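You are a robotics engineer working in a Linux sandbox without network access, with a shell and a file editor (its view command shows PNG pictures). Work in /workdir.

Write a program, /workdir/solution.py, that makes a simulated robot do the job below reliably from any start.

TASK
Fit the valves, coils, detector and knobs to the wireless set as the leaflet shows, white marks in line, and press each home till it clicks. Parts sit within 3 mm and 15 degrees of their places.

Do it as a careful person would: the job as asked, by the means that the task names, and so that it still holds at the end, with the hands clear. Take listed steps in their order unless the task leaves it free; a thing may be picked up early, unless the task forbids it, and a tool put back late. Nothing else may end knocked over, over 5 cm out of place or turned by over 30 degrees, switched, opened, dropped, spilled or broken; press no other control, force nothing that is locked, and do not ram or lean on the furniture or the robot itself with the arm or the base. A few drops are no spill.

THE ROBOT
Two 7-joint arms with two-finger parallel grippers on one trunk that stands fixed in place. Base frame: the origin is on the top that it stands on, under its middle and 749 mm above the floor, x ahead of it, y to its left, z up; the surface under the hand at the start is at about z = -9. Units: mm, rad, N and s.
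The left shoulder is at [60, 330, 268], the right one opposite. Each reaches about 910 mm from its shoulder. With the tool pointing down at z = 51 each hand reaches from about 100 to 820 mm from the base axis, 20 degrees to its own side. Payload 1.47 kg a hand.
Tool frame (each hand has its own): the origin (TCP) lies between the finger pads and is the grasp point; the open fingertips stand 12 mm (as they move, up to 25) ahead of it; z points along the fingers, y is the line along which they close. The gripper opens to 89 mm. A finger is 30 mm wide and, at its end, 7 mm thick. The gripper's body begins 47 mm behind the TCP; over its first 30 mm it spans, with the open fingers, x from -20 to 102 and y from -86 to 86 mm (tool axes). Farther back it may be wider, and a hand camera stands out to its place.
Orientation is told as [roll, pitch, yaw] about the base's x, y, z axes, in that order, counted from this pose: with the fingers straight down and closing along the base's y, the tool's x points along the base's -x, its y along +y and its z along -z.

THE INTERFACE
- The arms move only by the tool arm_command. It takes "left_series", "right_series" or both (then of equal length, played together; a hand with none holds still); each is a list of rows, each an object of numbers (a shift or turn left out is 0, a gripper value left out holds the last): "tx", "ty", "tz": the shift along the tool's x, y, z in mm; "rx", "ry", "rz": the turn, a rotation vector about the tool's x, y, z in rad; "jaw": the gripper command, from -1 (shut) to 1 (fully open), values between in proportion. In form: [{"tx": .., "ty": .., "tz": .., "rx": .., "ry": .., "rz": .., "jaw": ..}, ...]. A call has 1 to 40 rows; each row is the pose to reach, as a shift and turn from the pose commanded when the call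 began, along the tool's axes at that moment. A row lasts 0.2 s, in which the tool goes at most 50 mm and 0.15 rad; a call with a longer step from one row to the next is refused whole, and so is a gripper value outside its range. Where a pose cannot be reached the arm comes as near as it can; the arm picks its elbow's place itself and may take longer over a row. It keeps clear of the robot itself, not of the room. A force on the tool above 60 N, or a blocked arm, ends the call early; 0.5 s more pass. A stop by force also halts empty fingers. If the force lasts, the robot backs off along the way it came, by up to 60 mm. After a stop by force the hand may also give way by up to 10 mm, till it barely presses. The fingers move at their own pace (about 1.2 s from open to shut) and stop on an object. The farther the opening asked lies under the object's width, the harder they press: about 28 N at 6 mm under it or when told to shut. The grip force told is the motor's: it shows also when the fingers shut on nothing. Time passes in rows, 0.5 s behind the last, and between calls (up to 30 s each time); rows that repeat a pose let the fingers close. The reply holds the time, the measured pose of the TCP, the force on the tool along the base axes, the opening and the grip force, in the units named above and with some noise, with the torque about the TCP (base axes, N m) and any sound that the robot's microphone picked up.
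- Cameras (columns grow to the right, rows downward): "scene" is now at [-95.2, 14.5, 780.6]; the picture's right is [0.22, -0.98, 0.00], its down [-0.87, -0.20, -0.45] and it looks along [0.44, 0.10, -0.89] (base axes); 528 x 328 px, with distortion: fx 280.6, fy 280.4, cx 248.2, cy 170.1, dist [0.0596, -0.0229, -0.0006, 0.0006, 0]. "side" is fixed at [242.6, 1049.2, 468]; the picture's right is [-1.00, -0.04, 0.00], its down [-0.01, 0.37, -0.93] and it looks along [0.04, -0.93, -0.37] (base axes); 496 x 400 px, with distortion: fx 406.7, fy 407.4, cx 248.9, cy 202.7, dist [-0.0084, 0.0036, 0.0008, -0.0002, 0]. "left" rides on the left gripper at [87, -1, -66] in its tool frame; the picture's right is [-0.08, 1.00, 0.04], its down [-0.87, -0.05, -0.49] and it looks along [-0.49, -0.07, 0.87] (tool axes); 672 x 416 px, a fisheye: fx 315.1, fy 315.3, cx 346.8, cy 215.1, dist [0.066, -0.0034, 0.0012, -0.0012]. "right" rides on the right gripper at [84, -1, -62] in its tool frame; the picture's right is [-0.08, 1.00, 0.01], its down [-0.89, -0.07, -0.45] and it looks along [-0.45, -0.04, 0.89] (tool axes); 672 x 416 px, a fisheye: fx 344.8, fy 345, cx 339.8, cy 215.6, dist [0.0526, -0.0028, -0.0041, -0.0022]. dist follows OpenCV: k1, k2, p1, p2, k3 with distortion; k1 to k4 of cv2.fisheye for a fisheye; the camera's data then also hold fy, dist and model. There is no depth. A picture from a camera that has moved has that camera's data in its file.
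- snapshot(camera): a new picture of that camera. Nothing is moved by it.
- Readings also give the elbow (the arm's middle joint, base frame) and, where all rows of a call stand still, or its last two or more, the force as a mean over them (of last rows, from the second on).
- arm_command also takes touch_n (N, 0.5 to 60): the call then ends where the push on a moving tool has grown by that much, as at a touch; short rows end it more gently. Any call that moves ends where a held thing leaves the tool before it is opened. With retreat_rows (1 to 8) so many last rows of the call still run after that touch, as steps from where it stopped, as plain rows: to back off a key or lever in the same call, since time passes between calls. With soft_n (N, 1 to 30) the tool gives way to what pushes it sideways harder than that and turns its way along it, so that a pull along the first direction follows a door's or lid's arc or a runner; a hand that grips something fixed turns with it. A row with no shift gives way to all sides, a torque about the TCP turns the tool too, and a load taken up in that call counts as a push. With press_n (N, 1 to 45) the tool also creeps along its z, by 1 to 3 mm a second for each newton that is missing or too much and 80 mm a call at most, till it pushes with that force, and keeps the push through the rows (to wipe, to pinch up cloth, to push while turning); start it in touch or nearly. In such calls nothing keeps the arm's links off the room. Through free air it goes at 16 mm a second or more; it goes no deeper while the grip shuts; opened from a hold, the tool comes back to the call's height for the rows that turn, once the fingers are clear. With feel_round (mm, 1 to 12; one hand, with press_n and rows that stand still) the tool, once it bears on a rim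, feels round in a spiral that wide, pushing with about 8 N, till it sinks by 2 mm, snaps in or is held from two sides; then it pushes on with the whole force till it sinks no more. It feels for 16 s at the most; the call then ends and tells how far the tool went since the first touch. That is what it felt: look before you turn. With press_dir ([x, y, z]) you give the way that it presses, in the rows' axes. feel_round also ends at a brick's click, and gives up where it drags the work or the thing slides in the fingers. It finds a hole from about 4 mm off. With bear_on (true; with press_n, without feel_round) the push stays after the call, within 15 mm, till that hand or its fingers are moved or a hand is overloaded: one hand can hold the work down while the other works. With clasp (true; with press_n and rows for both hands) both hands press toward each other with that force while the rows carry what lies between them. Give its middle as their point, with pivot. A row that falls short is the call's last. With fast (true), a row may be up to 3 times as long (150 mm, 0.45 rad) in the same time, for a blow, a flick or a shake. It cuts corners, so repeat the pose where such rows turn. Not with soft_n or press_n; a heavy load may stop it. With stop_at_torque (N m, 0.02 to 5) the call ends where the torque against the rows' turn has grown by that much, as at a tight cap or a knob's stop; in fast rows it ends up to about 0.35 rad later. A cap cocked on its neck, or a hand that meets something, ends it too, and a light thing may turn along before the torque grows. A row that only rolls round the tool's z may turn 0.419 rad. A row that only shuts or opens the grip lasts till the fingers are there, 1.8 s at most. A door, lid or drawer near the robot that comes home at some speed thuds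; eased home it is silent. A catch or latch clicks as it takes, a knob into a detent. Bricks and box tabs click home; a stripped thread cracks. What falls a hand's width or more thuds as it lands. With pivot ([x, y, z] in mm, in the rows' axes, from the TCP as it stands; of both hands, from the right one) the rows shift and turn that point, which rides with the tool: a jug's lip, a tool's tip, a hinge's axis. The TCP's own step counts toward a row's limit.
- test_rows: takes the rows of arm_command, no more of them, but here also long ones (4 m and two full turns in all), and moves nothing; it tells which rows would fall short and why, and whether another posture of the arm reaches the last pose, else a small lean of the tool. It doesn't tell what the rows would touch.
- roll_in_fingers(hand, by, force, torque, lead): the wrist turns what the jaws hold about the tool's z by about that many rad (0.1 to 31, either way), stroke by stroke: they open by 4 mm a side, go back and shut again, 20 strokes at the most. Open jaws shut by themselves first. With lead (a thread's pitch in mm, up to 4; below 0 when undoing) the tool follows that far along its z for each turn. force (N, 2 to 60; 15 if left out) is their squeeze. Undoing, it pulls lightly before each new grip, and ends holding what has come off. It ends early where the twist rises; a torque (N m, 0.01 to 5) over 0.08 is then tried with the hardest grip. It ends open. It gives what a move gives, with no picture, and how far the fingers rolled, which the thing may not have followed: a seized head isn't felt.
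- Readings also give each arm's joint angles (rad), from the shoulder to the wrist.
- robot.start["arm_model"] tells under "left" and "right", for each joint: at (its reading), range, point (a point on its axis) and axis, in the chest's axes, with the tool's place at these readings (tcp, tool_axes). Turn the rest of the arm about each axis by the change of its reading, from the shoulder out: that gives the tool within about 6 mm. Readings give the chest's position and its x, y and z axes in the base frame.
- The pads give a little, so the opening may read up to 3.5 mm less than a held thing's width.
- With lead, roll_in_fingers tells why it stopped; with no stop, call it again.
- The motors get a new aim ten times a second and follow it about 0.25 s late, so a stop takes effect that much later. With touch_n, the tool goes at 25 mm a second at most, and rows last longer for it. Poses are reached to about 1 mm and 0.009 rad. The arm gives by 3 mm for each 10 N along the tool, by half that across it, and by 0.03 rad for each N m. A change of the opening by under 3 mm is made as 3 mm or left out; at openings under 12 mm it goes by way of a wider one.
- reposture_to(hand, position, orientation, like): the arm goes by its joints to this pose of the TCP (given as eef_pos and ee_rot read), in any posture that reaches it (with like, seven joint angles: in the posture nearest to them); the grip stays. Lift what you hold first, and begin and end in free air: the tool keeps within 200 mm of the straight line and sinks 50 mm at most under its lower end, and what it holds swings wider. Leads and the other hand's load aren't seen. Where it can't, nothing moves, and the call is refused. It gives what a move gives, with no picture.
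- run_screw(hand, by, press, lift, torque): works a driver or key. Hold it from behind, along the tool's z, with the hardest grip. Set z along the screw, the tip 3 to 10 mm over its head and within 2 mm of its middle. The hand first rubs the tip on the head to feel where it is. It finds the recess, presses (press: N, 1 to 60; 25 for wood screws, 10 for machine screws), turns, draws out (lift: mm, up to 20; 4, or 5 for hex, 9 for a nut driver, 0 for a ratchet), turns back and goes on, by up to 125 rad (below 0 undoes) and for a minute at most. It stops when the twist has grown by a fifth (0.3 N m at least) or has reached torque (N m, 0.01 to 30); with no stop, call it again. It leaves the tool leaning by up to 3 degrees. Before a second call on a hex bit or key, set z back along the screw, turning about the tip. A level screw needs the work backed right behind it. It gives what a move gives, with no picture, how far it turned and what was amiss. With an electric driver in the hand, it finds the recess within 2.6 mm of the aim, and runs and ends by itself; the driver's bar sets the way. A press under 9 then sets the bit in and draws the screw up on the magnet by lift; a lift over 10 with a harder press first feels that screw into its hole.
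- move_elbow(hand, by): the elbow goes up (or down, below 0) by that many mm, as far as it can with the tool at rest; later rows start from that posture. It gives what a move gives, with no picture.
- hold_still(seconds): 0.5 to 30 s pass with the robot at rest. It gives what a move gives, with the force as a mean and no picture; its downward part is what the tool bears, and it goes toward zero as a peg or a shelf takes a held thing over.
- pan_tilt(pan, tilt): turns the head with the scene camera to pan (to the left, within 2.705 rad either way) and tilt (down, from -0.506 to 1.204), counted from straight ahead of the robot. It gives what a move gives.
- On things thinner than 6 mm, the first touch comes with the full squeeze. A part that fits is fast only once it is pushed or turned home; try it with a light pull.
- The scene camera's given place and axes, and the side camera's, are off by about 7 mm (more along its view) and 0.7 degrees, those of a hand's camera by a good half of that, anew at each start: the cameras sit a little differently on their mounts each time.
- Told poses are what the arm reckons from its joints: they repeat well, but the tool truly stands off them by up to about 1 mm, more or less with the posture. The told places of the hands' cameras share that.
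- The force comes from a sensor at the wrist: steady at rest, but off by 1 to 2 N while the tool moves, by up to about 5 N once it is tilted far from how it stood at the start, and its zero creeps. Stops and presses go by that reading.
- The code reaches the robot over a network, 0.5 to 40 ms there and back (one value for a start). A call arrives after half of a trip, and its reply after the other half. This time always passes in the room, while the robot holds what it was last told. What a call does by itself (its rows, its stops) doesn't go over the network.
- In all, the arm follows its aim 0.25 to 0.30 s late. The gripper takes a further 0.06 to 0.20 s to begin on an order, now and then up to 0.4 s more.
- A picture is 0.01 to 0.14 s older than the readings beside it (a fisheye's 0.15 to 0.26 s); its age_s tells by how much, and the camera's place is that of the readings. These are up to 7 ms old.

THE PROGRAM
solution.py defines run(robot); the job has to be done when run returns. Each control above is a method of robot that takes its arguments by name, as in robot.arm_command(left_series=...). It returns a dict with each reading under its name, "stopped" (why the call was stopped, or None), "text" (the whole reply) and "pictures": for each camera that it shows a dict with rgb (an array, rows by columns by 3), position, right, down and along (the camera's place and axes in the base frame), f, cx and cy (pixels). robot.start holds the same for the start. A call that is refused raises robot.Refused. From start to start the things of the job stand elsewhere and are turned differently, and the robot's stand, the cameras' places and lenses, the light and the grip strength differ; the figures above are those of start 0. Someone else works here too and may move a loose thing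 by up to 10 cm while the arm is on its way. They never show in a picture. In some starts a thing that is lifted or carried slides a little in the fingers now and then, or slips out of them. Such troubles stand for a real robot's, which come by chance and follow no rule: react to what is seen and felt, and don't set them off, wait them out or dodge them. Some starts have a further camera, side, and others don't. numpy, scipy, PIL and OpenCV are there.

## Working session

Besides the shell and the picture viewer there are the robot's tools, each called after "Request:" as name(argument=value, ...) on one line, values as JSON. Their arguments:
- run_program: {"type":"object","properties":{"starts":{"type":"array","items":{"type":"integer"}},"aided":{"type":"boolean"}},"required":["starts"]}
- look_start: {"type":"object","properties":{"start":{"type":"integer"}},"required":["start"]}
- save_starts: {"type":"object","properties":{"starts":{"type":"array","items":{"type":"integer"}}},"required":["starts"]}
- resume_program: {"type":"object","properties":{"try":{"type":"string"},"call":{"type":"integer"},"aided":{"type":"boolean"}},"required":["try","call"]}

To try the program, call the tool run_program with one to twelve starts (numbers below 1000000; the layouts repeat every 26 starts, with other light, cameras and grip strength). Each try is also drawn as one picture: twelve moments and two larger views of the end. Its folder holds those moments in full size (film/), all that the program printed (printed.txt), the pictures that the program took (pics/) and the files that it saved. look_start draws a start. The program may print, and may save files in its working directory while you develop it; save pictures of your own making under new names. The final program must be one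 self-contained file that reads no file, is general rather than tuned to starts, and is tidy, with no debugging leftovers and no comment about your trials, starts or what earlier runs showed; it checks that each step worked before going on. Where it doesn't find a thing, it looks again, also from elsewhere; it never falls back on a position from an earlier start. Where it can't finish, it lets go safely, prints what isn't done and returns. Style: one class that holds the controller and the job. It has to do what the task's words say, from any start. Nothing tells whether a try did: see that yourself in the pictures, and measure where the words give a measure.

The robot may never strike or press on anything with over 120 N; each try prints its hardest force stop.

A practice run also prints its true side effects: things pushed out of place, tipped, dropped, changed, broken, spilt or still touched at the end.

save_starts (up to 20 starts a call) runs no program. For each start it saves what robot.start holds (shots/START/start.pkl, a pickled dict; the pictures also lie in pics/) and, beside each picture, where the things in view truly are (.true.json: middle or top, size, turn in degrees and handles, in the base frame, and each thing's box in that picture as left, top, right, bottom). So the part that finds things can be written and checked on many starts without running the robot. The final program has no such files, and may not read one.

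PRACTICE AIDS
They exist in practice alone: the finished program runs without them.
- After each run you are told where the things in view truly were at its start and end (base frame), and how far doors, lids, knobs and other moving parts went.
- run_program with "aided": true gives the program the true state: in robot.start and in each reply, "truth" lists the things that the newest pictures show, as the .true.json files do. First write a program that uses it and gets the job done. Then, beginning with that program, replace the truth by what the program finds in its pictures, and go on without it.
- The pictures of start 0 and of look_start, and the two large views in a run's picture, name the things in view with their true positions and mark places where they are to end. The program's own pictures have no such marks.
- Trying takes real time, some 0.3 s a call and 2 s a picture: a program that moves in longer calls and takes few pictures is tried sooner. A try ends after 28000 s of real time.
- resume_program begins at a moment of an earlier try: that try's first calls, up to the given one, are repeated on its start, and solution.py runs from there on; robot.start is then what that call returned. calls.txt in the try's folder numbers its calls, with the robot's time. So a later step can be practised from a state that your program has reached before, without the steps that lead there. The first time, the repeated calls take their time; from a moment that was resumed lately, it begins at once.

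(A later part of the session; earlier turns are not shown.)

```bash
cd /workdir; cat src/c_arm.py src/d_const.py; cat src/h_job.py
```

```text
# ---------------------------------------------------------------- the arms

def make_arm(start, hand):
    """An arm's joints, and a stock of natural postures from which to solve for a pose."""
    model, chest = start["arm_model"][hand], np.array(start["chest position"])
    axes = unit(model["axis"])
    tool = np.array(model["tool_axes"])
    arm = Record(at=np.array(model["at"]), limits=np.array(model["range"]).T, axes=axes,
                 spin=np.array([np.cross(np.eye(3), axis) for axis in axes]),
                 points=np.array(model["point"] + [model["tcp"]]) + chest,
                 tool=frame(tool[1], tool[2], 0)[:3, :3])
    stock = np.random.default_rng(0).uniform([-2.8, -1.0, -1.1, 0.4, -2.6, -1.5, 0],
                                             [2.8, 1.5, 1.1, 3.1, 2.6, 2.9, 0], (40000, 7))
    pose = forward(arm, stock)[0]
    useful = (pose[:, 2, 2] < 0.3) & (pose[:, 2, 3] > -60) & (pose[:, 2, 3] < 550)
    arm.stock, arm.index = stock[useful], cKDTree(posture_key(pose[useful]))
    return arm


def posture_key(poses):
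    return np.c_[apply(poses, -240 * Z), 200 * poses[:, :3, 2]]


def forward(arm, postures):
    """Tool poses, joint places and joint axes for an array of postures."""
    angles = (postures - arm.at)[..., None, None]
    rotation = np.tile(np.eye(3), (len(postures), 1, 1))
    places, axes = [np.tile(arm.points[0], (len(postures), 1))], []
    for j, spin in enumerate(arm.spin):
        axes.append(rotation @ arm.axes[j])
        rotation = rotation @ (np.eye(3) + np.sin(angles[:, j]) * spin
                               + (1 - np.cos(angles[:, j])) * (spin @ spin))
        places.append(places[-1] + rotation @ (arm.points[j + 1] - arm.points[j]))
    pose = shift(places.pop())
    pose[:, :3, :3] = rotation @ arm.tool
    return pose, np.stack(places, 1), np.stack(axes, 1)


def solve_arm(arm, poses, seeds, steps=8, relax=0):
    """Postures near the seeds that reach the poses, and which of them do.

    Over the first relax steps the spare joint eases towards an upright elbow and away
    from the joints' ends.
    """
    postures = np.array(seeds, float)
    low, high = arm.limits + [[0.03], [-0.03]]
    for step in range(steps + 1):
        tool, places, axes = forward(arm, postures)
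        error = np.c_[(poses - tool)[:, :3, 3] / 300, rotation_of(poses @ inverse(tool))]
        if step == steps:
            return postures, norm(error) < 0.003
        error *= np.minimum(1, 0.5 / (norm(error) + 1e-9))[:, None]
        columns = np.concatenate([np.cross(axes, tool[:, None, :3, 3] - places) / 300, axes], 2)
        jacobian = columns.transpose(0, 2, 1)
        ease = np.zeros_like(postures)
        if step < relax:
            ease = 0.7 * (np.clip(postures, low + 0.3, high - 0.3) - postures)
            ease -= postures * [0, 0, 0.25, 0, 0.05, 0, 0]
        rest = error[..., None] - jacobian @ ease[..., None]
        change = columns @ np.linalg.solve(jacobian @ columns + 1e-3 * np.eye(6), rest)
        postures = np.clip(postures + ease + change[..., 0], low, high)


def stock_seeds(arm, poses, count):
    """For each pose so many stock postures near it, the last joint rolled to suit."""
    seeds = arm.stock[arm.index.query(posture_key(poses), count)[1].ravel()]
    tool, _, axes = forward(arm, seeds)
    have, want = tool[:, :3, 0], np.repeat(poses[:, :3, 0], count, 0)
    seeds[:, 6] = np.arctan2((np.cross(have, want) * axes[:, 6]).sum(1), (have * want).sum(1))
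    return seeds


def tip_ahead(opening):
    """How far the fingertips stand ahead of the TCP: the fingers swing on 55 mm links."""
    return np.sqrt(55.0 ** 2 - (opening / 2 - 9.0) ** 2) - 30.0


def hand_balls(opening, closing_to, camera):
    """The gripper as rows of (x, y, z, radius, comfortable clearance) in the tool frame."""
    half, tip, knuckle = opening / 2, tip_ahead(closing_to), tip_ahead(opening)
    balls = []
    for side in (-1, 1):
        for x in (-15, -5, 5, 15):
            balls += [(x, side * y, z, 0, 5) for y, z in (
                (closing_to / 2 + 2, tip), (half, tip), (half + 7.5, knuckle),
                (half + 8.5, knuckle - 12), (half + 11, knuckle - 25), (half + 14, knuckle - 36))]
        for x in (-8, 8):
            balls += [(x, side * (half + 12), knuckle - 46, 10, 6),
                      (x, side * (half + 28), knuckle - 61, 14, 8),
                      (x, side * (half / 2 + 40), -72, 16, 8)]
        balls += [(0, side * 28, -69, 23, 10), (0, side * 26, -95, 33, 10), (0, side * 15, -125, 41, 12),
                  (-56, side * 15, -88, 6, 8), (-56, side * 15, -119, 6, 8)]
    balls += [(0, 0, -69, 23, 10), (-42, 0, -104, 20, 8), (0, 0, -165, 45, 15), (0, 0, -210, 47, 20),
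              (0, 0, -250, 50, 25)]
    housing = apply(camera, -10 * Z)
    balls += [(*housing, 24, 10), (*(housing + [35, 0, -140]) / 2, 16, 10)]
    return np.array(balls, float)


def link_balls(places, axes):
    """Middles, radii and comfortable clearances of balls that cover wrist, forearm and elbow."""
    shoulder, elbow, wrist = places[:, 1], places[:, 3], places[:, 5]
    back = axes[:, 4] * np.sign(((elbow - wrist) * axes[:, 4]).sum(1))[:, None]
    middles = [wrist + 32 * axes[:, 5], wrist - 32 * axes[:, 5], wrist + 70 * back,
               wrist + 140 * back, wrist + 210 * back, (wrist + 250 * back + elbow) / 2,
               elbow, (shoulder + elbow) / 2]
    return np.stack(middles, 1), np.array([54, 54, 72, 66, 66, 75, 85, 80.0]), np.full(8, 30.0)


def obstacle(name, points):
    return Record(name=name, points=points, faces=faces_of(points),
                  low=points.min(0), high=points.max(0))


def capsule(a, b, radius):
    ball = lathe(radius * heading(deg(np.arange(-75, 76, 30)))[:, :2], sides=12)
    return np.r_[ball + a, ball + b]


def trunk_obstacles(arms, pan, berth=0):
    """The post that carries the head and the columns under the shoulders, widened by a berth."""
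    post = [lathe([(58, -12), (58, 50)], sides=12), lathe([(38 + berth, 50), (38 + berth, 100)], sides=12),
            box((15, 0, 112), (130, 46, 34)), capsule((-10, 0, 140), (-140, 0, 780), 34 + berth)]
    found = [obstacle("post", apply(turn(pan * Z), points)) for points in post]
    for hand, arm in arms.items():
        shoulder = arm.points[0]
        foot = shoulder * [1, 1, 0]
        collar = lathe([(65, -12), (65, 14), (55, 30)], foot, sides=12)
        column = np.r_[lathe([(55 + 0.73 * berth, 30)], foot + 0.7 * berth * X),
                       lathe([(55 + berth, 0)], shoulder)]
        cap = capsule(shoulder, shoulder, 65 + berth)
        found += [obstacle(hand, points) for points in (collar, cap, column)]
    return found


def slimmed(thing, middles, radii):
    """An obstacle, made so much smaller that it touches none of some balls."""
    room = (distance_to(thing.faces, middles) - radii).min()
    return Record(**{**vars(thing), "faces": thing.faces + (0, 0, 0, max(2 - room, 0))})


def crowding(middles, radii, comfort, obstacles, margin):
    """A cost for how near each row of balls comes to the obstacles; infinite within margin."""
    slack = np.full(middles.shape[:2], np.inf)
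    reach = (radii + comfort + np.max(margin))[:, None]
    low, high = middles - reach, middles + reach
    row_low, row_high = low.min(1), high.max(1)
    for thing in obstacles:
        rows = np.flatnonzero(((row_low < thing.high) & (row_high > thing.low)).all(1))
        row, ball = np.nonzero(((low[rows] < thing.high) & (high[rows] > thing.low)).all(2))
        near = rows[row], ball
        slack[near] = np.minimum(slack[near], distance_to(thing.faces, middles[near]) - radii[ball])
    cost = (np.clip(1 - slack / comfort, 0, 1) ** 2).max(1)
    return np.where(slack.min(1) < margin, np.inf, 4 * cost)


# ---------------------------------------------------------------- the job

PARKED = np.array([-1.45, -0.25, 0.0, 1.8, 0.0, 1.6, 0.0])
# What the left camera looks at in a survey (x, y, the picture's turn); the right one mirrors it.
SURVEY = [(150, 540, 270), (480, 520, 270), (760, 330, 180), (720, 0, 180), (450, 200, 180),
          (380, -40, 90), (250, 230, 90), (110, 90, 180)]
LIFT, RUNG, HOVER, PLAY = 55.0, 40.0, 12.0, 4.5



    # ------------------------------------------------------------ handling a part

    def holds(self, hand, part, slack=np.inf):
        squeezes = self.reading[hand + "_gripper_force"] > 3
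        return squeezes and abs(self.opening(hand) - part.grips.width) < slack

    def at_seat(self, part):
        distance, angle = apart(part.pose, self.seats(part))
        return bool(((distance < 3) & (angle < deg(15))).any())

    def take(self, part):
        """Finds a part and picks it up, or first drags it clear if it lies too close to something."""
        self.locate(part)
        if part.edgewise and abs(part.pose[2, 1]) < 0.4 and part.pose[2, 2] < 0.7 and self.lay_flat(part):
            return
        if part.name == "small knob":
            self.find_foot(part)
        part.grips = part.grip_kinds[-1 if part.pose[2, 2] < -0.7 else 0]
        if part.marked and stands(part):
            self.read_mark(part)
        plan = self.plan_transfer(part)
        keep(self, part)  # DEV
        if plan.taking > 11 + 9 * part.moves:
            part.missed_at.append(apply(part.pose, part.middle))
            if self.drag(part):
                return
        if np.isinf(plan.cost):
            raise RuntimeError("no hand can take it where it lies")
        print("PLAN", part.name, plan.hand, plan.final, round(plan.cost, 1), plan.dbg, part.pose[:3, 3], plan.goal[:3, 3])  # DEV
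        hand = plan.hand
        self.set_jaw(hand, part.grips.width + 2 * PLAY)
        self.travel(hand, plan.over_part)
        self.confirm(part, self.look(hand))
        tool = part.pose @ plan.grip
        self.move(hand, self.lifted(tool, 35), step=15)
        touched = self.move(hand, tool, step=8, touch_n=7)
        if apart(self.tool(hand), tool)[0] < 3.5:
            if touched:
                self.rise(hand, 1)
            self.set_jaw(hand, part.grips.width - 9)
        if not self.holds(hand, part, slack=4.5):
            self.mishaps.append((hand, plan.over_part))
            part.missed_at.append(apply(part.pose, part.middle))
            self.set_jaw(hand, part.grips.width + 2 * PLAY)
            raise RuntimeError("the fingers missed it")
        grip = inverse(self.tool(hand)) @ part.pose
        grip[1, 3] = inverse(plan.grip)[1, 3]
        self.held = Record(hand=hand, part=part, grip=grip, doubts=0)
        if part.astray and self.rise(hand, 12, step=2, touch_n=7):
            part.missed_at.append(apply(part.pose, part.middle))
            part.fitted = self.at_seat(part)
            self.let_go(part.pose)
            raise RuntimeError("it does not come away")
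        self.rise(hand, LIFT, step=12)
        self.measure_grip(self.look(hand))

    def touch(self, part, points, move, opening=0):
        """Sets the fingertips on a point, best the first, with room for a move; gives the hand."""
        options = []
        for hand, (index, point) in itertools.product(HANDS, enumerate(points)):
            tools, fall = shift(point) @ fingertip_poses(opening), (point[2] - self.table - 5) * move.any()
            balls, others = hand_balls(opening, opening, self.mount[hand]), self.obstacles(hand, part)
            around = self.obstacles(hand) if point[2] < self.table + 6 else others
            tools = tools[np.argsort(np.isinf(self.hand_cost(tools, balls, around)), kind="stable")[:260]]
            cost, postures = self.reach(hand, tools, balls, around, LIFT)
            for share in 0.5, 1:
                good = np.isfinite(cost)
                later = shift(share * (move - fall * Z)) @ tools[good]
                cost[good] = np.maximum(cost[good], self.reach(hand, later, balls, others, LIFT)[0])
            cost += 15 * (1 + tools[:, 2, 2]) + 1.5 * index
            options.append((cost.min(), hand, postures[cost.argmin()], tools[cost.argmin()]))
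        cost, hand, posture, tool = min(options, key=lambda option: option[0])
        if np.isinf(cost):
            return None
        self.set_jaw(hand, opening)
        self.travel(hand, posture)
        self.mishaps.append((hand, posture))
        self.move(hand, self.lifted(tool, 30), step=8, touch_n=4)
        if not self.move(hand, self.lifted(tool, 3), step=2.5, touch_n=3):
            self.move(hand, shift(-8 * Z) @ tool, step=1.5, touch_n=3)
        return hand

    def drag(self, part):
        """Draws a part nearer or into the open with the fingertips; tells if it could.

        By turns they bear on top of it or rake it from behind; what would roll is always raked.
        On the large coil they stand a little apart, so as not to wedge in its hole.
        """
        hull, middle, waist = apply(part.pose, part.hull), apply(part.pose, part.middle), part.grips.waist
        along = {"coil": (waist, 18, 2 * waist - 18), "valve": (14, waist)}.get(part.kind, [14])
        on_top = apply(part.pose, np.outer(along, Z))
        on_top[:, 2] = hull[:, 2].max()
        on_top[0, 2] -= 8 * (part.kind == "coil")
        rolls = part.kind in ("knob", "valve") and abs(part.pose[2, 2]) < 0.7
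        rakes = times_missed(part, middle) % 2 == (part.kind == "knob")
        for move in self.drags(part, rolls):
            points, way, opening = on_top, unit(move), 14 * (part.name == "orange coil")
            if rakes or rolls and abs(way @ part.pose[:3, 2]) < 0.97:
                points = middle - np.outer(((middle - hull) @ way).max() + np.array([9, 20, 33]), way)
                points[:, 2], move, opening = self.table + 5, min(norm(move) + 10, 70) * way, 0
            hand = self.touch(part, points, move, opening)
            if hand:
                say("drag" if points is on_top else "rake", part.name, move.round(), self.aim[hand][:3, 2])  # DEV
                self.move(hand, shift(move) @ self.aim[hand], step=4, press_n=5 if points is on_top else 3,
                          press_dir=(-self.aim[hand][2, :3]).tolist())
                self.set_jaw(hand, opening / 2)
                self.rise(hand, LIFT)
                part.pose, part.moves = shift(move) @ part.pose, part.moves + 0.3
                return True
        return False

    def lay_flat(self, part):
        """Takes a plug that has landed on a narrow side by its base and tips it over; tells if it could."""
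        base, width, options = apply(part.pose, 7 * Z), 18 * self.scale, []
        foot = np.r_[base[:2], apply(part.pose, part.hull)[:, 2].min()]
        ways = unit(np.outer((-1, 1), part.pose[:3, 1] * (1, 1, 0)))
        for hand, closing, way in itertools.product(HANDS, ways, ways):
            tool = frame(closing, -Z, base + (tip_ahead(width) - 4) * Z)
            tipping = turn(deg(48) * np.cross(Z, way), foot + 20 * way)
            cost, postures = self.reach(hand, np.array([tool, shift(-7 * Z) @ tipping @ tool]),
                                        hand_balls(width + 2 * PLAY, width, self.mount[hand]),
                                        self.obstacles(hand, part), LIFT, margin=-1)
            options.append((cost.sum(), hand, postures[0], tool, tipping))
        cost, hand, posture, tool, tipping = min(options, key=lambda option: option[0])
        if np.isinf(cost):
            return False
        say("lay flat", part.name, part.pose[2, :3].round(2), cost)  # DEV
        self.set_jaw(hand, width + 2 * PLAY)
        self.travel(hand, posture)
        self.move(hand, tool, step=8, touch_n=4)
        self.set_jaw(hand, width - 5)
        self.move(hand, tipping @ self.aim[hand], step=4, touch_n=10)
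        self.move(hand, shift(-12 * Z) @ self.aim[hand], step=1, touch_n=3)
        self.set_jaw(hand, width + 2 * PLAY)
        self.move(hand, self.aim[hand] @ shift(-30 * Z), step=5)
        self.rise(hand, LIFT)
        part.pose, part.astray = self.floor_under(part, tipping @ part.pose), True
        return True

    def measure_grip(self, view):
        """Checks how the part lies in the fingers, and finds it anew if it has slid or swung in them.

        Views in a row that leave this in doubt are counted; the small knob never shows plainly.
        """
        held, part = self.held, self.held.part
        if not self.holds(held.hand, part):
            raise RuntimeError("it slipped out of the fingers")
        was = view.tool @ held.grip  # DEV
        pose, share = pose_in_hand(view, part, held.grip)
        held.doubts = held.doubts + 1 if share < 0.38 and part.name != "small knob" else 0
        if part.kind == "valve" and stands(part):
            angle, plainness = mark_angle([view], part, pose, self.scale)
            print("  mark in hand", np.degrees(angle), plainness)  # DEV
            if plainness > 0.3:
                pose = pose @ turn(angle * Z)
        print("grip", (inverse(view.tool) @ pose - held.grip)[:3, 3], np.degrees(rotation_of(inverse(view.tool) @ pose @ inverse(held.grip))), off(part, pose))  # DEV
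        dump("grip", view, part, was, pose, self.deck, self.scale)  # DEV
        held.grip = inverse(view.tool) @ pose

    def let_go(self, pose):
        """Opens the fingers on a part that now rests in a pose, and lifts them clear."""
        hand, part, self.held = self.held.hand, self.held.part, None
        part.pose = pose
        self.set_jaw(hand, part.grips.width + 2 * PLAY)
        self.rise(hand, LIFT, step=12)

    def deliver(self, part):
        """Carries the held part to its seat, or to a spot from which it can be taken better."""
        plan = self.plan_transfer(part)
        if np.isinf(plan.cost):
            self.put_away()
            raise RuntimeError("there is no place to bring it to")
        print("GOAL", part.name, plan.final, round(plan.cost, 1), plan.goal[:3, 3])  # DEV
        self.travel(plan.hand, plan.over_goal)
        view = self.look(plan.hand)
        self.measure_grip(view)
        if plan.final:
            self.insert(part, plan.hand, self.follow_set(view) @ plan.goal)
        elif self.held.doubts > 2:
            self.put_away()
        else:
            self.set_down(part, plan.hand, plan.goal)

    def set_down(self, part, hand, goal):
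        tool = goal @ inverse(self.held.grip)
        if self.move(hand, shift(8 * Z) @ tool, step=8, touch_n=5):
            self.measure_grip(self.look(hand))
            self.furniture.append(obstacle("unknown", box(goal[:3, 3], np.full(3, 40))))
            raise RuntimeError("something lies where it was to be put down")
        self.move(hand, shift(-5 * Z) @ tool, step=1, touch_n=3)
        part.moves, part.misses, part.astray = part.moves + 1, 0, False
        self.let_go(goal)

    def press(self, part, hand, home, idle):
        """Presses down ever harder, giving way sideways, till the part clicks or the fingers slide.

        Gives how far the tool has stayed above the height at which the part would be home.
        """
        for _ in range(30):
            force = self.force(hand) - idle
            left = self.tool(hand)[2, 3] - home
            if left < -4.5 or force[2] > (8 if part.fitted else 48 if left < 7 else 22):
                break
            if self.move(hand, shift(np.r_[0.15 * force[:2], -1.5]) @ self.aim[hand], rest=2):
                break
        say("PRESS", part.name, part.fitted, round(force[2]), round(left, 1)) if not part.fitted else print("PRESS", part.name, force, left)  # DEV
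        self.move(hand, self.tool(hand), step=4)
        return left

    def line_up(self, hand, tool):
        """Brings the tool to a pose close by, making up for what the arm falls short."""
        for _ in range(3):
            self.move(hand, tool, step=4, rest=1)
            self.aim[hand] = self.tool(hand)
            if norm((self.aim[hand] - tool)[:2, 3]) < 0.5:
                break

    def feel_in(self, part, hand, tool):
        """Sets the held part lightly on its seat, on one spot after another, till it sinks in."""
        for offset in probes() @ frame(tool[:3, 1], Z, 0)[:3, :2].T:
            self.line_up(hand, shift(offset + (part.entry + 4) * Z) @ tool)
            self.move(hand, shift(offset + (part.entry - 6) * Z) @ tool, step=1.5, touch_n=5)
            depth = part.entry + (tool - self.tool(hand))[2, 3]
            print("probe", offset[:2], round(depth, 1))  # DEV
            if depth > 3.5:
                return True
            self.rise(hand, 5, step=4)
            if depth < -3.5:
                break
        return False

    def insert(self, part, hand, goal):
        """Lines the held part up over its seat, feels it in and presses it home."""
        if part.kind == "valve":
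            goal = goal @ turn(deg((0, 5, -5)[part.misses % 3]) * Z)
        self.move(hand, shift((part.entry + HOVER) * Z) @ goal @ inverse(self.held.grip), step=12, touch_n=7)
        view, idle = self.look(hand), self.force(hand)
        self.measure_grip(view)
        if self.held.doubts > 1 and part.moves < 4:
            part.misses += 3
            raise RuntimeError("it has shifted in the fingers")
        goal = self.follow_set(view) @ goal
        tool, self.set_checked = goal @ inverse(self.held.grip), False
        left = self.press(part, hand, tool[2, 3], idle) if self.feel_in(part, hand, tool) else part.entry
        if left > 7 and not part.fitted:
            part.misses += 1
            raise RuntimeError("it did not find its way in")
        part.seated = True
        self.let_go(goal)

    def press_from_above(self, part):
        """Presses a part that sits in its seat but has not clicked, with the shut fingertips."""
        part.seated, part.astray = False, True
        top = apply(part.pose, part.hull[:, 2].max() * Z)
        hand = self.touch(part, [top], np.zeros(3))
        if not hand:
            raise RuntimeError("no hand can press it")
        fingertips = apply(self.tool(hand), grid((-15, 15), (-7, 7), [tip_ahead(0)]))[:, 2].min()
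        self.press(part, hand, self.tool(hand)[2, 3] + top[2] - fingertips, self.force(hand))
        self.rise(hand, LIFT)
        if not part.fitted:
            raise RuntimeError("it does not click")

    def floor_under(self, part, pose):
        """The pose in which a part comes to lie if it sinks straight down from a pose."""
        height = max((floor.height for floor in self.floors() if distance_to(floor.sides, pose[:2, 3]) < 10),
                     default=self.table)
        return shift((height - apply(pose, part.hull)[:, 2].min()) * Z) @ pose

    def back_off(self):
        """After a failed step: gives up a part that has left the fingers, and lifts a low hand."""
        held = self.held
        if held and not self.holds(held.hand, held.part):
            held.part.astray = True
            self.let_go(self.floor_under(held.part, self.tool(held.hand) @ held.grip))
        for hand in HANDS:
            if self.tool(hand)[2, 3] < 180:
                self.rise(hand, 40, step=12)

    def put_away(self):
        """Lowers the held part till it rests on something, and lets it go."""
        hand, part, grip = self.held.hand, self.held.part, self.held.grip
        self.move(hand, self.floor_under(part, self.tool(hand) @ grip) @ inverse(grip), step=8, touch_n=4)
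        part.moves, part.misses, part.astray = part.moves + 1, 0, True
        self.let_go(self.tool(hand) @ grip)

    # ------------------------------------------------------------ the whole job

    def next_step(self, part):
        if self.held:
            self.deliver(part)
        elif part.seated:
            self.press_from_above(part)
        else:
            self.take(part)

    def fit_part(self, part):
        """Takes one step after another with a part till it has clicked home, or leaves it be."""
        for _ in range(24):
            if part.fitted:
                break
            try:
                self.next_step(part)
            except LookupError as trouble:
                say("LOST", part.name, repr(trouble)[:90])  # DEV
                part.trouble = trouble
                break
            except (RuntimeError, ValueError, self.robot.Refused) as trouble:
                say("TROUBLE", part.name, str(trouble)[:90] if isinstance(trouble, RuntimeError) else _tb.format_exc()[-600:])  # DEV
                self.troubles = getattr(self, "troubles", 0) + 1  # DEV
                part.trouble = trouble
                self.back_off()
                assert self.troubles < 14, "stuck"  # DEV
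        if self.held:
            self.put_away()

    def withdraw(self):
        """Lets go and parks the arms; one that finds no way there is lifted clear."""
        if self.held:
            self.put_away()
        for hand in HANDS:
            try:
                self.park(hand)
            except (RuntimeError, TimeoutError):
                self.rise(hand, 60)

    def run(self):
        try:
            self.take_stock()
            for part in 2 * self.parts:
                self.fit_part(part)
        except (RuntimeError, TimeoutError, ValueError, self.robot.Refused) as trouble:
            print(f"The job is not done: {trouble}.")
        self.withdraw()
        for part in self.parts:
            if not part.fitted:
                print(f"The {part.name} is not fitted: {part.trouble}.")
                say("NOT FITTED", part.name)  # DEV


def run(robot):
    WirelessSetJob(robot).run()
```

```bash
cd /workdir; cat src/f_look.py src/g_plan.py
```

```text
    # ------------------------------------------------------------ finding things

    def calibrate(self, views, deck, scale, reaches):
        """Takes over the deck's pose, the scale and the cameras' mounts if the views bear them out."""
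        mounts, deck, scale, share = calibrate(views, self.mount, deck, scale, reaches)
        if share > 0.6:
            self.mount, self.deck, self.scale = mounts, deck, scale
            self.table = deck[2, 3] - DECK_HEIGHT * scale
        for view in views:
            view.camera = view.tool @ self.mount[view.hand]
        return share > 0.6

    def find_set(self):
        plan = floor_plan(self.views, (0, -750), (950, 750), next(self.floors()), 5, above=70)
        poses = shift((self.table + DECK_HEIGHT) * Z) @ turn(np.outer(circle(90), Z))
        found = [(score, pose, scale) for scale in (0.96, 1.04)
                 for score, pose in itertools.islice(matches(plan, scaled(set_model(), scale), poses), 10)]
        found.sort(key=lambda match: -match[0])
        return any(self.calibrate(self.views, pose @ turn(flip * Z), scale, (10, 8, 6, 4, 3, 2))
                   for flip in (0, np.pi) for _, pose, scale in found)

    def fixed_furniture(self):
        """The set with what stands out of its deck, and the leaflet."""
        shapes = [box(-DECK_HEIGHT / 2 * Z, (350, 180, DECK_HEIGHT))]
        shapes += [piece.points for piece in set_model() if piece.faces is not None]
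        shapes += [lathe([(3, 0), (3, 14.3)], at, sides=6) for at in (*DIALS, SMALL_SHAFT)]
        found = [obstacle("set", apply(self.deck, self.scale * shape)) for shape in shapes]
        leaflet = leaflet_shape(shared_features(self.views), self.table)
        return found + ([] if leaflet is None else [obstacle("leaflet", leaflet)])

    def sightings(self, thing, plans, close_views=()):
        """Where some plans show a thing, as (belief up to 1, pose), checked in each spot's best views."""
        floor, covers = plans[0].floor, plans[0].covers
        guesses, found = [], []
        if thing.pose is not None and -5 < apply(thing.pose, thing.hull)[:, 2].min() - floor.height < 35:
            guesses.append((plans[0], 0.55, thing.pose))
        rests, count = thing.rests + thing.astray * thing.edgewise, 4 if len(plans[0].views) == 1 else 10
        if floor.name == "set":
            rests, count = [poses[i:i + 3] for poses in rests for i in range(0, len(poses), 3)], 2
        for poses in rests:
            poses = shift(floor.height * Z) @ poses
            height = apply(poses[0], thing.model[0].points)[:, 2].max()
            plan = min(plans, key=lambda plan: abs(plan.points[0, 0, 2] - height))
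            likely = ((plan, score, pose) for score, pose in matches(plan, thing.model, poses)
                      if not self.in_block(thing, pose))
            guesses += itertools.islice(likely, count)
        for plan, score, pose in guesses:
            spot = norm(plan.points - apply(pose, thing.middle)).argmin()
            best = np.argsort(-plan.worth.reshape(len(plan.views), -1)[:, spot])[:4]
            views = close_views or [plan.views[i] for i in best]
            if close_views:
                pose, share = settle_askew(views, thing, pose, floor, covers)
            else:
                pose, share = settle(views, thing.model, pose, covers)
            middle = apply(pose, thing.middle)
            if (all(distance_to(cover.faces, middle) > 0 for cover in covers)
                    and has_colour(views, thing.model[0], pose) and not self.in_block(thing, pose)):
                found.append((score * share, pose))
                thing.dbg2 = getattr(thing, 'dbg2', []) + [(score, share, pose)]  # DEV
        return found

    def floors(self):
        """What a part may lie on: the table top and the deck."""
        yield Record(name="table", height=self.table, sides=self.top, tone=np.zeros(3))
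        sides = faces_of(apply(self.deck, self.scale * box(0, np.array([326, 156, 1])))[:, :2])
        yield Record(name="set", height=self.deck[2, 3], sides=sides, tone=np.array(TONES["deck"]))

    def find_all(self, things, covers):
        """Gives each thing the place in the survey that shows it best and is not taken."""
        plans = [floor_plan(self.views, (-60, -820), (1020, 820), next(self.floors()), pitch, covers, above)
                 for pitch, above in ((3, 15), (4, 75))]
        found = [(belief, thing, pose) for thing in things
                 for belief, pose in self.sightings(thing, plans)]
        for belief, thing, pose in sorted(found, key=lambda sighting: -sighting[0]):
            thing.dbg = getattr(thing, 'dbg', []) + [(belief, apply(pose, thing.middle), self.taken(thing, pose))]  # DEV
            if belief > 0.2 and thing.pose is None and not self.taken(thing, pose):
                thing.pose = pose
        self.plan = plans[0]

    def look(self, hand):
        """A new view from where the hand is, once it has come to rest."""
        self.call("hold_still", seconds=0.5)
        picture = self.picture(hand)
        tool = camera_pose(picture) @ inverse(self.told_mount[hand])
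        self.aim[hand] = tool
        view = make_view(picture, hand, tool, self.opening(hand), self.mount[hand])
        if self.plan:
            pixels = project(view, self.plan.points[::3, ::3])
            bare = (self.plan.seen & (norm(self.plan.tones) < 0.1))[::3, ::3] & in_frame(view, pixels)
            bare &= sample(uncovered(view, self.furniture, 3), pixels) > 0.9
            if bare.any():
                view.cast = np.median(tone(sample(view.rgb, pixels))[bare], 0)
        return view

    def look_at(self, hands, target, ways, distance, rolls=circle(8)):
        """A view of a target along the handiest of some ways, or None if no hand gets there."""
        for _ in range(3):
            options = [(cost, hand, posture) for hand in hands for cost, posture
                       in zip(*self.viewpoints(hand, target, ways, distance, rolls))]
            cost, hand, posture = min(options, key=lambda option: option[0])
            if np.isinf(cost):
                distance += 50
                continue
            try:
                self.travel(hand, posture)
            except RuntimeError:
                continue
            return self.look(hand)
        return None

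    def survey(self, offset=(0, 0, 0)):
        """Takes new views of the whole table."""
        views = []
        for hand in HANDS:
            foot = self.arms[hand].points[0] * (1, 1, 0)
            for x, y, roll in SURVEY:
                target = np.array([x, y * SIDE[hand], 0.0]) + offset
                eye = foot + unit(target - foot) * np.clip(norm(target - foot), 300, 640) + 440 * Z
                eye[0] = max(eye[0], 190)
                for turns in ([0], [-30, 30, -60, 60]):
                    rolls = SIDE[hand] * deg(roll + np.array(turns))
                    views.append(self.look_at([hand], target, [target - eye], norm(target - eye), rolls))
                    if views[-1]:
                        break
        if not any(views):
            raise RuntimeError("no hand can look round")
        self.views = [view for view in views if view]
        even_out(self.views)

    def views_of_set(self, hands):
        views = [self.look_at([hand], self.deck[:3, 3], 0.6 * heading(side + deg([-30, 0, 30])) - Z, 250)
                 for hand in hands for side in circle(3)]
        return [view for view in views if view]

    def take_stock(self):
        """Finds the table, the set, the leaflet, the wooden blocks and the parts."""
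        self.furniture = [obstacle("unknown", box(900 * X, (1400, 2400, 570)))]
        for hand in HANDS:
            self.rise(hand, max(350 - self.tool(hand)[2, 3], 0))
        for offset in (0, 0, 0), (60, 60, 0), (-40, -80, 0):
            self.survey(offset)
            self.top = table_top(plan_view(self.views, (-50, -900), (1150, 900), self.table, 10))
            if self.find_set():
                break
        else:
            raise RuntimeError("the set is nowhere to be seen")
        self.furniture = self.fixed_furniture()
        self.views += self.views_of_set(HANDS[::-1])
        self.calibrate(self.views, self.deck, self.scale, (5, 3, 2, 2))
        even_out(self.views)
        self.furniture = self.fixed_furniture()
        for block in make_blocks(self.scale):
            self.find_all([block], self.covers() + self.furniture[-1:])
            if block.pose is not None:
                self.furniture.append(obstacle("block", apply(block.pose, block.hull)))
        self.parts = make_parts(self.scale)
        self.find_all(self.parts, self.covers())

    def covers(self):
        """What may hide a loose part."""
        fitted = [obstacle(part.name, apply(part.pose, part.hull)) for part in self.parts if part.fitted]
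        plates = [obstacle("plate", box(arm.points[0] * (1, 1, 0) - 10 * Z, (168, 124, 20)))
                  for arm in self.arms.values()]
        return (trunk_obstacles(self.arms, self.reading["head pan, tilt"][0]) + plates + fitted
                + [thing for thing in self.furniture if thing.name in ("set", "leaflet")])

    def in_block(self, thing, pose):
        """Whether a thing would lie inside a wooden block, whose holes look much like knobs."""
        return any(distance_to(block.faces, apply(pose, thing.middle) - 3 * Z) < 0
                   for block in self.furniture if block.name == "block")

    def taken(self, thing, pose):
        """Whether another part is known to lie where this thing seems to."""
        return any(norm(apply(part.pose, part.middle) - apply(pose, thing.middle)) < 25
                   for part in self.parts if part.pose is not None and part is not thing)

    def ranked(self, part, sightings, near, radius):
        """Sightings of a part, best first; doubtful are those far off or where the fingers missed it."""
        found = []
        for belief, pose in sightings:
            middle = apply(pose, part.middle)
            doubt = 0.25 * norm(middle - near) / radius
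            doubt += (0.1 if part.astray else 0.01) * times_missed(part, middle)
            if not self.taken(part, pose):
                found.append((belief - doubt, pose))
        print("spot", part.name, [(round(b, 2), round(norm(apply(p, part.middle) - near)), round(p[2, 2], 2)) for b, p in sorted(found, key=lambda s: -s[0])[:3]])  # DEV
        return sorted(found, key=lambda sighting: -sighting[0])

    def check_neighbours(self, part, near, plan):
        """Finds the other loose parts round a place anew, since they may have been moved."""
        for other in self.parts:
            if other is part or other.pose is None or other.fitted:
                continue
            was = apply(other.pose, other.middle)
            if norm(was - near) < 120:
                found = self.ranked(other, self.sightings(other, [plan]), was, 250)
                if found and found[0][0] > 0.45:
                    other.pose = found[0][1]

    def spot(self, part, distance, radius, least):
        """Looks from two sides at where a part is thought to be; gives the poses that the views bear out."""
        near, part.views = apply(part.pose, part.middle), []
        for slopes in (0.1, 0.45), (0.45, 0.8):
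            slopes = (0.75,) if part.kind == "valve" and stands(part) else slopes
            ways = unit(np.vstack([slope * heading(circle(6)) - Z for slope in slopes]))
            for view in part.views:
                ways = ways[ways @ unit(near - view.camera[:3, 3]) < 0.88]
            part.views += filter(None, [self.look_at(HANDS, near, ways, distance)])
        if not part.views:
            return []
        plans = [floor_plan(part.views[:1], near - radius, near + radius, floor, 2.5, self.covers())
                 for floor in itertools.islice(self.floors(), 1 + part.astray)]
        self.check_neighbours(part, near, plans[0])
        found = [sighting for plan in plans for sighting in self.sightings(part, [plan], part.views)]
        least -= 0.06 * part.astray
        return [pose for belief, pose in self.ranked(part, found, near, radius) if belief > least]

    def leads(self, part):
        """Yields poses in which a part may lie: as last known, round there, anywhere on the table."""
        if part.pose is not None:
            yield part.pose
            yield from self.spot(part, 330, 300, 0.12)[:2]
        for _ in range(2):
            part.pose = None
            self.survey(self.random.uniform(-50, 50, 3) * (1, 1, 0))
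            self.find_all([other for other in self.parts if other.pose is None], self.covers())
            if part.pose is not None:
                yield part.pose
            if part.astray:
                yield from self.deck @ shift(np.outer((-90, 90), X)) @ part.rests[0][0]

    def locate(self, part):
        """Finds a part anew from close by."""
        for lead in self.leads(part):
            part.pose = lead
            found = self.spot(part, 210, 170, 0.25)
            if found:
                part.pose = found[0]
                print("located", off(part, part.pose))  # DEV
                return
        part.pose = None
        raise LookupError("it is nowhere to be seen")

    def read_mark(self, part):
        """Turns an upright part's pose to where its white mark is, looking from more sides if need be."""
        target = apply(part.pose, 20 * Z)
        first = target - part.views[0].camera[:3, 3]
        for side in deg([180, 90, 270, 0, 135, 225, 315, 45, 0]) + np.arctan2(first[1], first[0]):
            angle, plainness = mark_angle(part.views, part, part.pose, self.scale)
            print("mark", np.degrees(angle), plainness)  # DEV
            if plainness > 0.2:
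                part.pose = part.pose @ turn(angle * Z)
                return
            ways = np.vstack([slope * heading(side + deg([-12, 12])) - Z for slope in (0.85, 0.6)])
            view = self.look_at(HANDS, target, ways, 190)
            if view:
                self.confirm(part, view)
        raise RuntimeError("its white mark is not to be seen")

    def find_foot(self, part):
        """Tells the two ends of the small knob apart by the hole in its foot."""
        ends = [part.pose, part.pose @ turn(np.pi * X, part.middle)]
        for _ in range(2):
            for view, (pose, other) in itertools.product(part.views, (ends, ends[::-1])):
                if unit((pose - view.camera)[:3, 3]) @ pose[:3, 2] > 0.45:
                    part.pose = pose if shows_hole(view, pose) else other
                    return
            ways = np.outer((-1, -0.7, 0.7, 1), part.pose[:3, 2]) - Z
            part.views += filter(None, [self.look_at(HANDS, apply(part.pose, part.middle), ways, 190)])

    def confirm(self, part, view):
        """Checks that a part still lies where it did, and measures its pose more closely."""
        covers = self.covers()
        pose, share = settle([view], part.model, part.pose, covers)
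        print("confirm", share, apart(pose, part.pose, part.middle))  # DEV
        if share < 0.35 or apart(pose, part.pose, part.middle)[0] > 10:
            part.missed_at.append(apply(part.pose, part.middle))
            raise RuntimeError("it is no longer where it was")
        part.views.append(view)
        both, common = settle(part.views, part.model, part.pose, covers)
        if common > share - 0.2:
            pose = fit([view], part.model, both, (1, 1, 0.02, 5e-4, 5e-4, 0.02), (5, 3, 3), covers)[0]
        else:
            part.views = [view]
        print("  both", common, apart(pose, both, part.middle), "low", apply(pose, part.hull)[:, 2].min() - self.table, pose[2, :3], off(part, pose))  # DEV
        part.pose = pose

    def fit_set(self, views):
        """The deck's pose as some views show it past the held part, and the share that fits."""
        covers = [thing for thing in self.covers() if thing.name != "set"]
        covers += [obstacle("load", apply(view.tool @ self.held.grip, self.held.part.hull)) for view in views]
        model = scaled(set_model(), self.scale)
        close_by = (3, 3, 0.05, 1e-5, 1e-5, 0.01), (5, 3, 2)
        farther = (9, 9, 0.05, 1e-5, 1e-5, 0.04), (27, 18, 18, 12, 12, 8, 5, 3, 2)
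        found = [fit(views, model, self.deck, *search, covers, least=50) for search in (close_by, farther)]
        return max(found, key=lambda pair: pair[1])

    def follow_set(self, view):
        """Measures how the set has shifted; if the view leaves that in doubt, looks at it from all round."""
        before, (deck, share) = self.deck, self.fit_set([view])
        in_doubt = not self.set_checked and share < (0.62 if apart(deck, before)[0] > 2.5 else 0.45)
        if in_doubt:
            deck, share = self.fit_set(self.views_of_set([view.hand]) or [view])
            self.set_checked = True
        if share > 0.62:
            self.deck = deck
        elif in_doubt:
            self.survey()
            self.find_set()
        print("deck", share, (deck - before)[:3, 3], "DOUBT" * bool(in_doubt))  # DEV
        change = self.deck @ inverse(before)
        self.furniture = [obstacle("set", apply(change, thing.points)) if thing.name == "set" else thing
                          for thing in self.furniture]
        for part in self.parts:
            if part.fitted:
                part.pose = change @ part.pose
        if in_doubt:
            raise RuntimeError("the set had to be measured anew")
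        return change


    # ------------------------------------------------------------ planning a transfer

    def margin(self):
        """The least room for the fingers: a grip is chosen with some to spare for how it turns out."""
        return -1.0 if self.held else 1.5

    def grip_costs(self, hand, part, poses, grips, above):
        """Costs and postures (poses by grips) for holding a part at each pose by each grip."""
        tools = (poses[:, None] @ grips).reshape(-1, 4, 4)
        balls = self.balls_for(hand, part)
        cost, postures = np.full(len(tools), np.inf), np.zeros((len(tools), 7))
        level = (abs(tools[:, 2, 1]) < 0.52) & (tools[:, 2, 2] < 0.1)
        cost[level], postures[level] = self.reach(hand, tools[level], balls, self.obstacles(hand, part),
                                                  above, self.margin())
        cost += 12 * tools[:, 2, 1] ** 2
        return cost.reshape(len(poses), len(grips)), postures.reshape(len(poses), len(grips), 7)

    def seats(self, part):
        """The poses in which a part is rightly fitted."""
        count = 1 if part.marked else 4 if part.kind == "knob" else 2
        return self.deck @ part.seat @ turn(np.outer(circle(count), Z))

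    def seat_costs(self, hand, part, grips):
        """As grip_costs, for pressing a part home: best from straight above, with its mark in view."""
        cost, postures = self.grip_costs(hand, part, self.seats(part), grips, part.entry + LIFT)
        cost += 3.3 * np.clip(np.arccos(np.clip(-grips[:, 2, 2], -1, 1)) - 0.15, 0, 2)
        if part.kind == "valve":
            cost += 1.5 * (1 + grips[:, 1, 0])
        if part.kind == "knob":
            cost += 4 * (grips[:, 2, 2] > -0.5)
        return cost, postures

    def room(self, part, points):
        """How far points lie from the table's edge and from everything but the part."""
        gaps = [distance_to(thing.faces, points) for thing in self.obstacles("left", part)]
        return np.min(gaps + [-40 - distance_to(self.top, points[..., :2])], 0)

    def free_spots(self, part, count=12):
        """Bare places on the table, near the part and its seat but spread out, and their costs."""
        known = np.concatenate([thing.points for thing in self.obstacles("left") if thing.low[2] < 30])
        places = self.plan.points[::8, ::8].reshape(-1, 3)
        mottled = np.uint8(~self.plan.seen | (norm(self.plan.tones) > 0.25))
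        bare = cv2.distanceTransform(1 - mottled, cv2.DIST_L2, 3)[::8, ::8].ravel() * self.plan.pitch
        among = 50 - distance_to(faces_of(known[:, :2]), places[:, :2])
        room = np.min([bare, among, self.room(part, places)], 0)
        detour = norm(places - part.pose[:3, 3]) + norm(places - self.seats(part)[0, :3, 3])
        cramped = np.clip([110 - room, 0.6 * (260 - places[:, 0])], 0, None).sum(0)
        cost = np.where(room > 45, detour / 500 + cramped / 40, np.inf)
        spots, left = [], cost.copy()
        while len(spots) < count and np.isfinite(left.min()):
            spots.append(left.argmin())
            left[norm(places - places[spots[-1]]) < 90] = np.inf
        return places[spots] * (1, 1, 0) + self.table * Z, cost[spots]

    def onward_costs(self, part, poses, worst=18.0):
        """For poses in which a part rests alike, roughly the cost of bringing it from each to its seat."""
        usual, lying = part.grip_kinds[0], poses[0, 2, 2] < 0.9
        onward, tools = np.full(len(poses), worst), poses[0] @ usual.poses
        for hand in HANDS:
            clear = self.hand_cost(tools, self.balls_for(hand, part), [], 1.5) == 0
            fitting = clear & (abs(tools[:, 2, 1]) < 0.14)
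            grips = usual.poses[fitting]
            seating = 11 + 5 * np.maximum(grips[:, 2, 2], -0.7)
            if not (part.marked and lying):
                seating = np.minimum(seating + 4, self.seat_costs(hand, part, grips)[0].min(0))
            seating += usual.cost[fitting]
            few = varied(grips, seating)
            taking = self.grip_costs(hand, part, poses, grips[few], LIFT)[0]
            onward = np.minimum(onward, (taking + seating[few]).min(1, initial=np.inf))
        return onward

    def stopovers(self, part):
        """For each way to put a part down, the poses in which to do so and the costs of going on."""
        spots, spot_cost = self.free_spots(part)
        places = (shift(spots)[:, None] @ turn(np.outer(circle(8), Z))).reshape(-1, 4, 4)
        for (rest, *_), tilt in itertools.zip_longest(part.rests, part.rocks):
            if apply(rest, part.hull)[:, 2].min() > 1 or rest[2, 2] < -0.9 < part.pose[2, 2]:
                continue
            onward = self.onward_costs(part, places @ rest).reshape(-1, 8)
            if part.marked and rest[2, 2] > 0.9:
                onward[:] = onward.mean(1, keepdims=True)
            cost = (onward + spot_cost[:, None]).ravel() + 2 + 3 * part.moves
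            yield places @ rest, cost
            if tilt:
                yield places @ resting(part.hull, tilt, [0]), cost + 2

    def drags(self, part, rolls):
        """The best moves along the table that bring a part nearer or into the open."""
        hull = apply(part.pose, part.hull)
        angle, length = grid(circle(32), (30, 60, 100, 150, 220)).T
        moves = length[:, None] * heading(angle + np.arctan2(*part.pose[1::-1, 2]))
        swept = np.array([self.room(part, hull + share * moves[:, None]).min(1)
                          for share in np.linspace(0, 1, 12)])
        outward = min((hull.mean(0) - arm.points[0] for arm in self.arms.values()), key=norm)
        stretch = np.maximum(norm(outward + moves), 720)
        cost = (stretch - np.minimum(swept[-1], 90) + (0.3 + rolls * abs(np.sin(angle))) * length) / 40
        unhindered = swept.min(0) > np.minimum(swept[0], 4) - 2
        free = np.flatnonzero(unhindered & (stretch < max(norm(outward), 800)))
        if not len(free) or hull[:, 2].max() > self.table + 62:
            return []
        cost = cost[free] + self.onward_costs(part, shift(moves[free]) @ part.pose, worst=28.0)
        return moves[free[np.argsort(cost)[:48]]]

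    def holds_on(self, part):
        """For each hand, the grips by which it can take a part (or holds it), their costs and postures."""
        if self.held:
            hand = self.held.hand
            return [(hand, inverse(self.held.grip)[None], np.zeros(1), self.posture(hand)[None])]
        found = []
        for hand in HANDS:
            (cost,), (postures,) = self.grip_costs(hand, part, part.pose[None], part.grips.poses, LIFT)
            good = np.isfinite(cost)
            if good.any():
                found.append((hand, part.grips.poses[good], (cost + part.grips.cost)[good], postures[good]))
        return found

    def plan_transfer(self, part):
        """The best way to bring a part to its seat, or else to a spot from which that can be done."""
        def consider(hand, grips, taking, starts, goals, cost, postures, final):
            cost = cost + taking + 0.1 * abs(postures - starts).max(2)
            if cost.size:
                goal, grip = np.unravel_index(cost.argmin(), cost.shape)
                plans.append(Record(cost=cost.min(), taking=taking[grip], hand=hand, grip=grips[grip],
                                    goal=goals[goal] @ (np.eye(4) if final else squaring(grips)[grip]),
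                                    over_part=starts[grip], over_goal=postures[goal, grip], final=final))
                plans[-1].dbg = round(np.degrees(np.arccos(-grips[grip][2, 2].clip(-1, 1)))), round(float(taking[grip]), 1)  # DEV

        holds, plans = self.holds_on(part), [Record(cost=np.inf, taking=np.inf)]
        if stands(part) or not part.marked:
            for hold in holds:
                cost, postures = self.seat_costs(hold[0], part, hold[1])
                consider(*hold, self.seats(part), cost + 3 * max(part.misses - 1, 0) ** 2, postures, True)
        if holds and min(plan.cost for plan in plans) > 6:
            stopovers = self.stopovers(part)
            for (goals, onward), (hand, grips, taking, starts) in itertools.product(stopovers, holds):
                squared = squaring(grips) @ grips
                tools = goals[0] @ squared
                laying = self.hand_cost(tools, self.balls_for(hand, part), [], self.margin())
                laying += 6 * np.clip(tools[:, 2, 2] + 0.7, 0, 1) ** 2
                few = varied(squared, taking + laying)
                cost, postures = self.grip_costs(hand, part, goals, squared[few], LIFT)
                cost += onward[:, None] + laying[few]
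                consider(hand, grips[few], taking[few], starts[few], goals, cost, postures, False)
        return min(plans, key=lambda plan: plan.cost)
```

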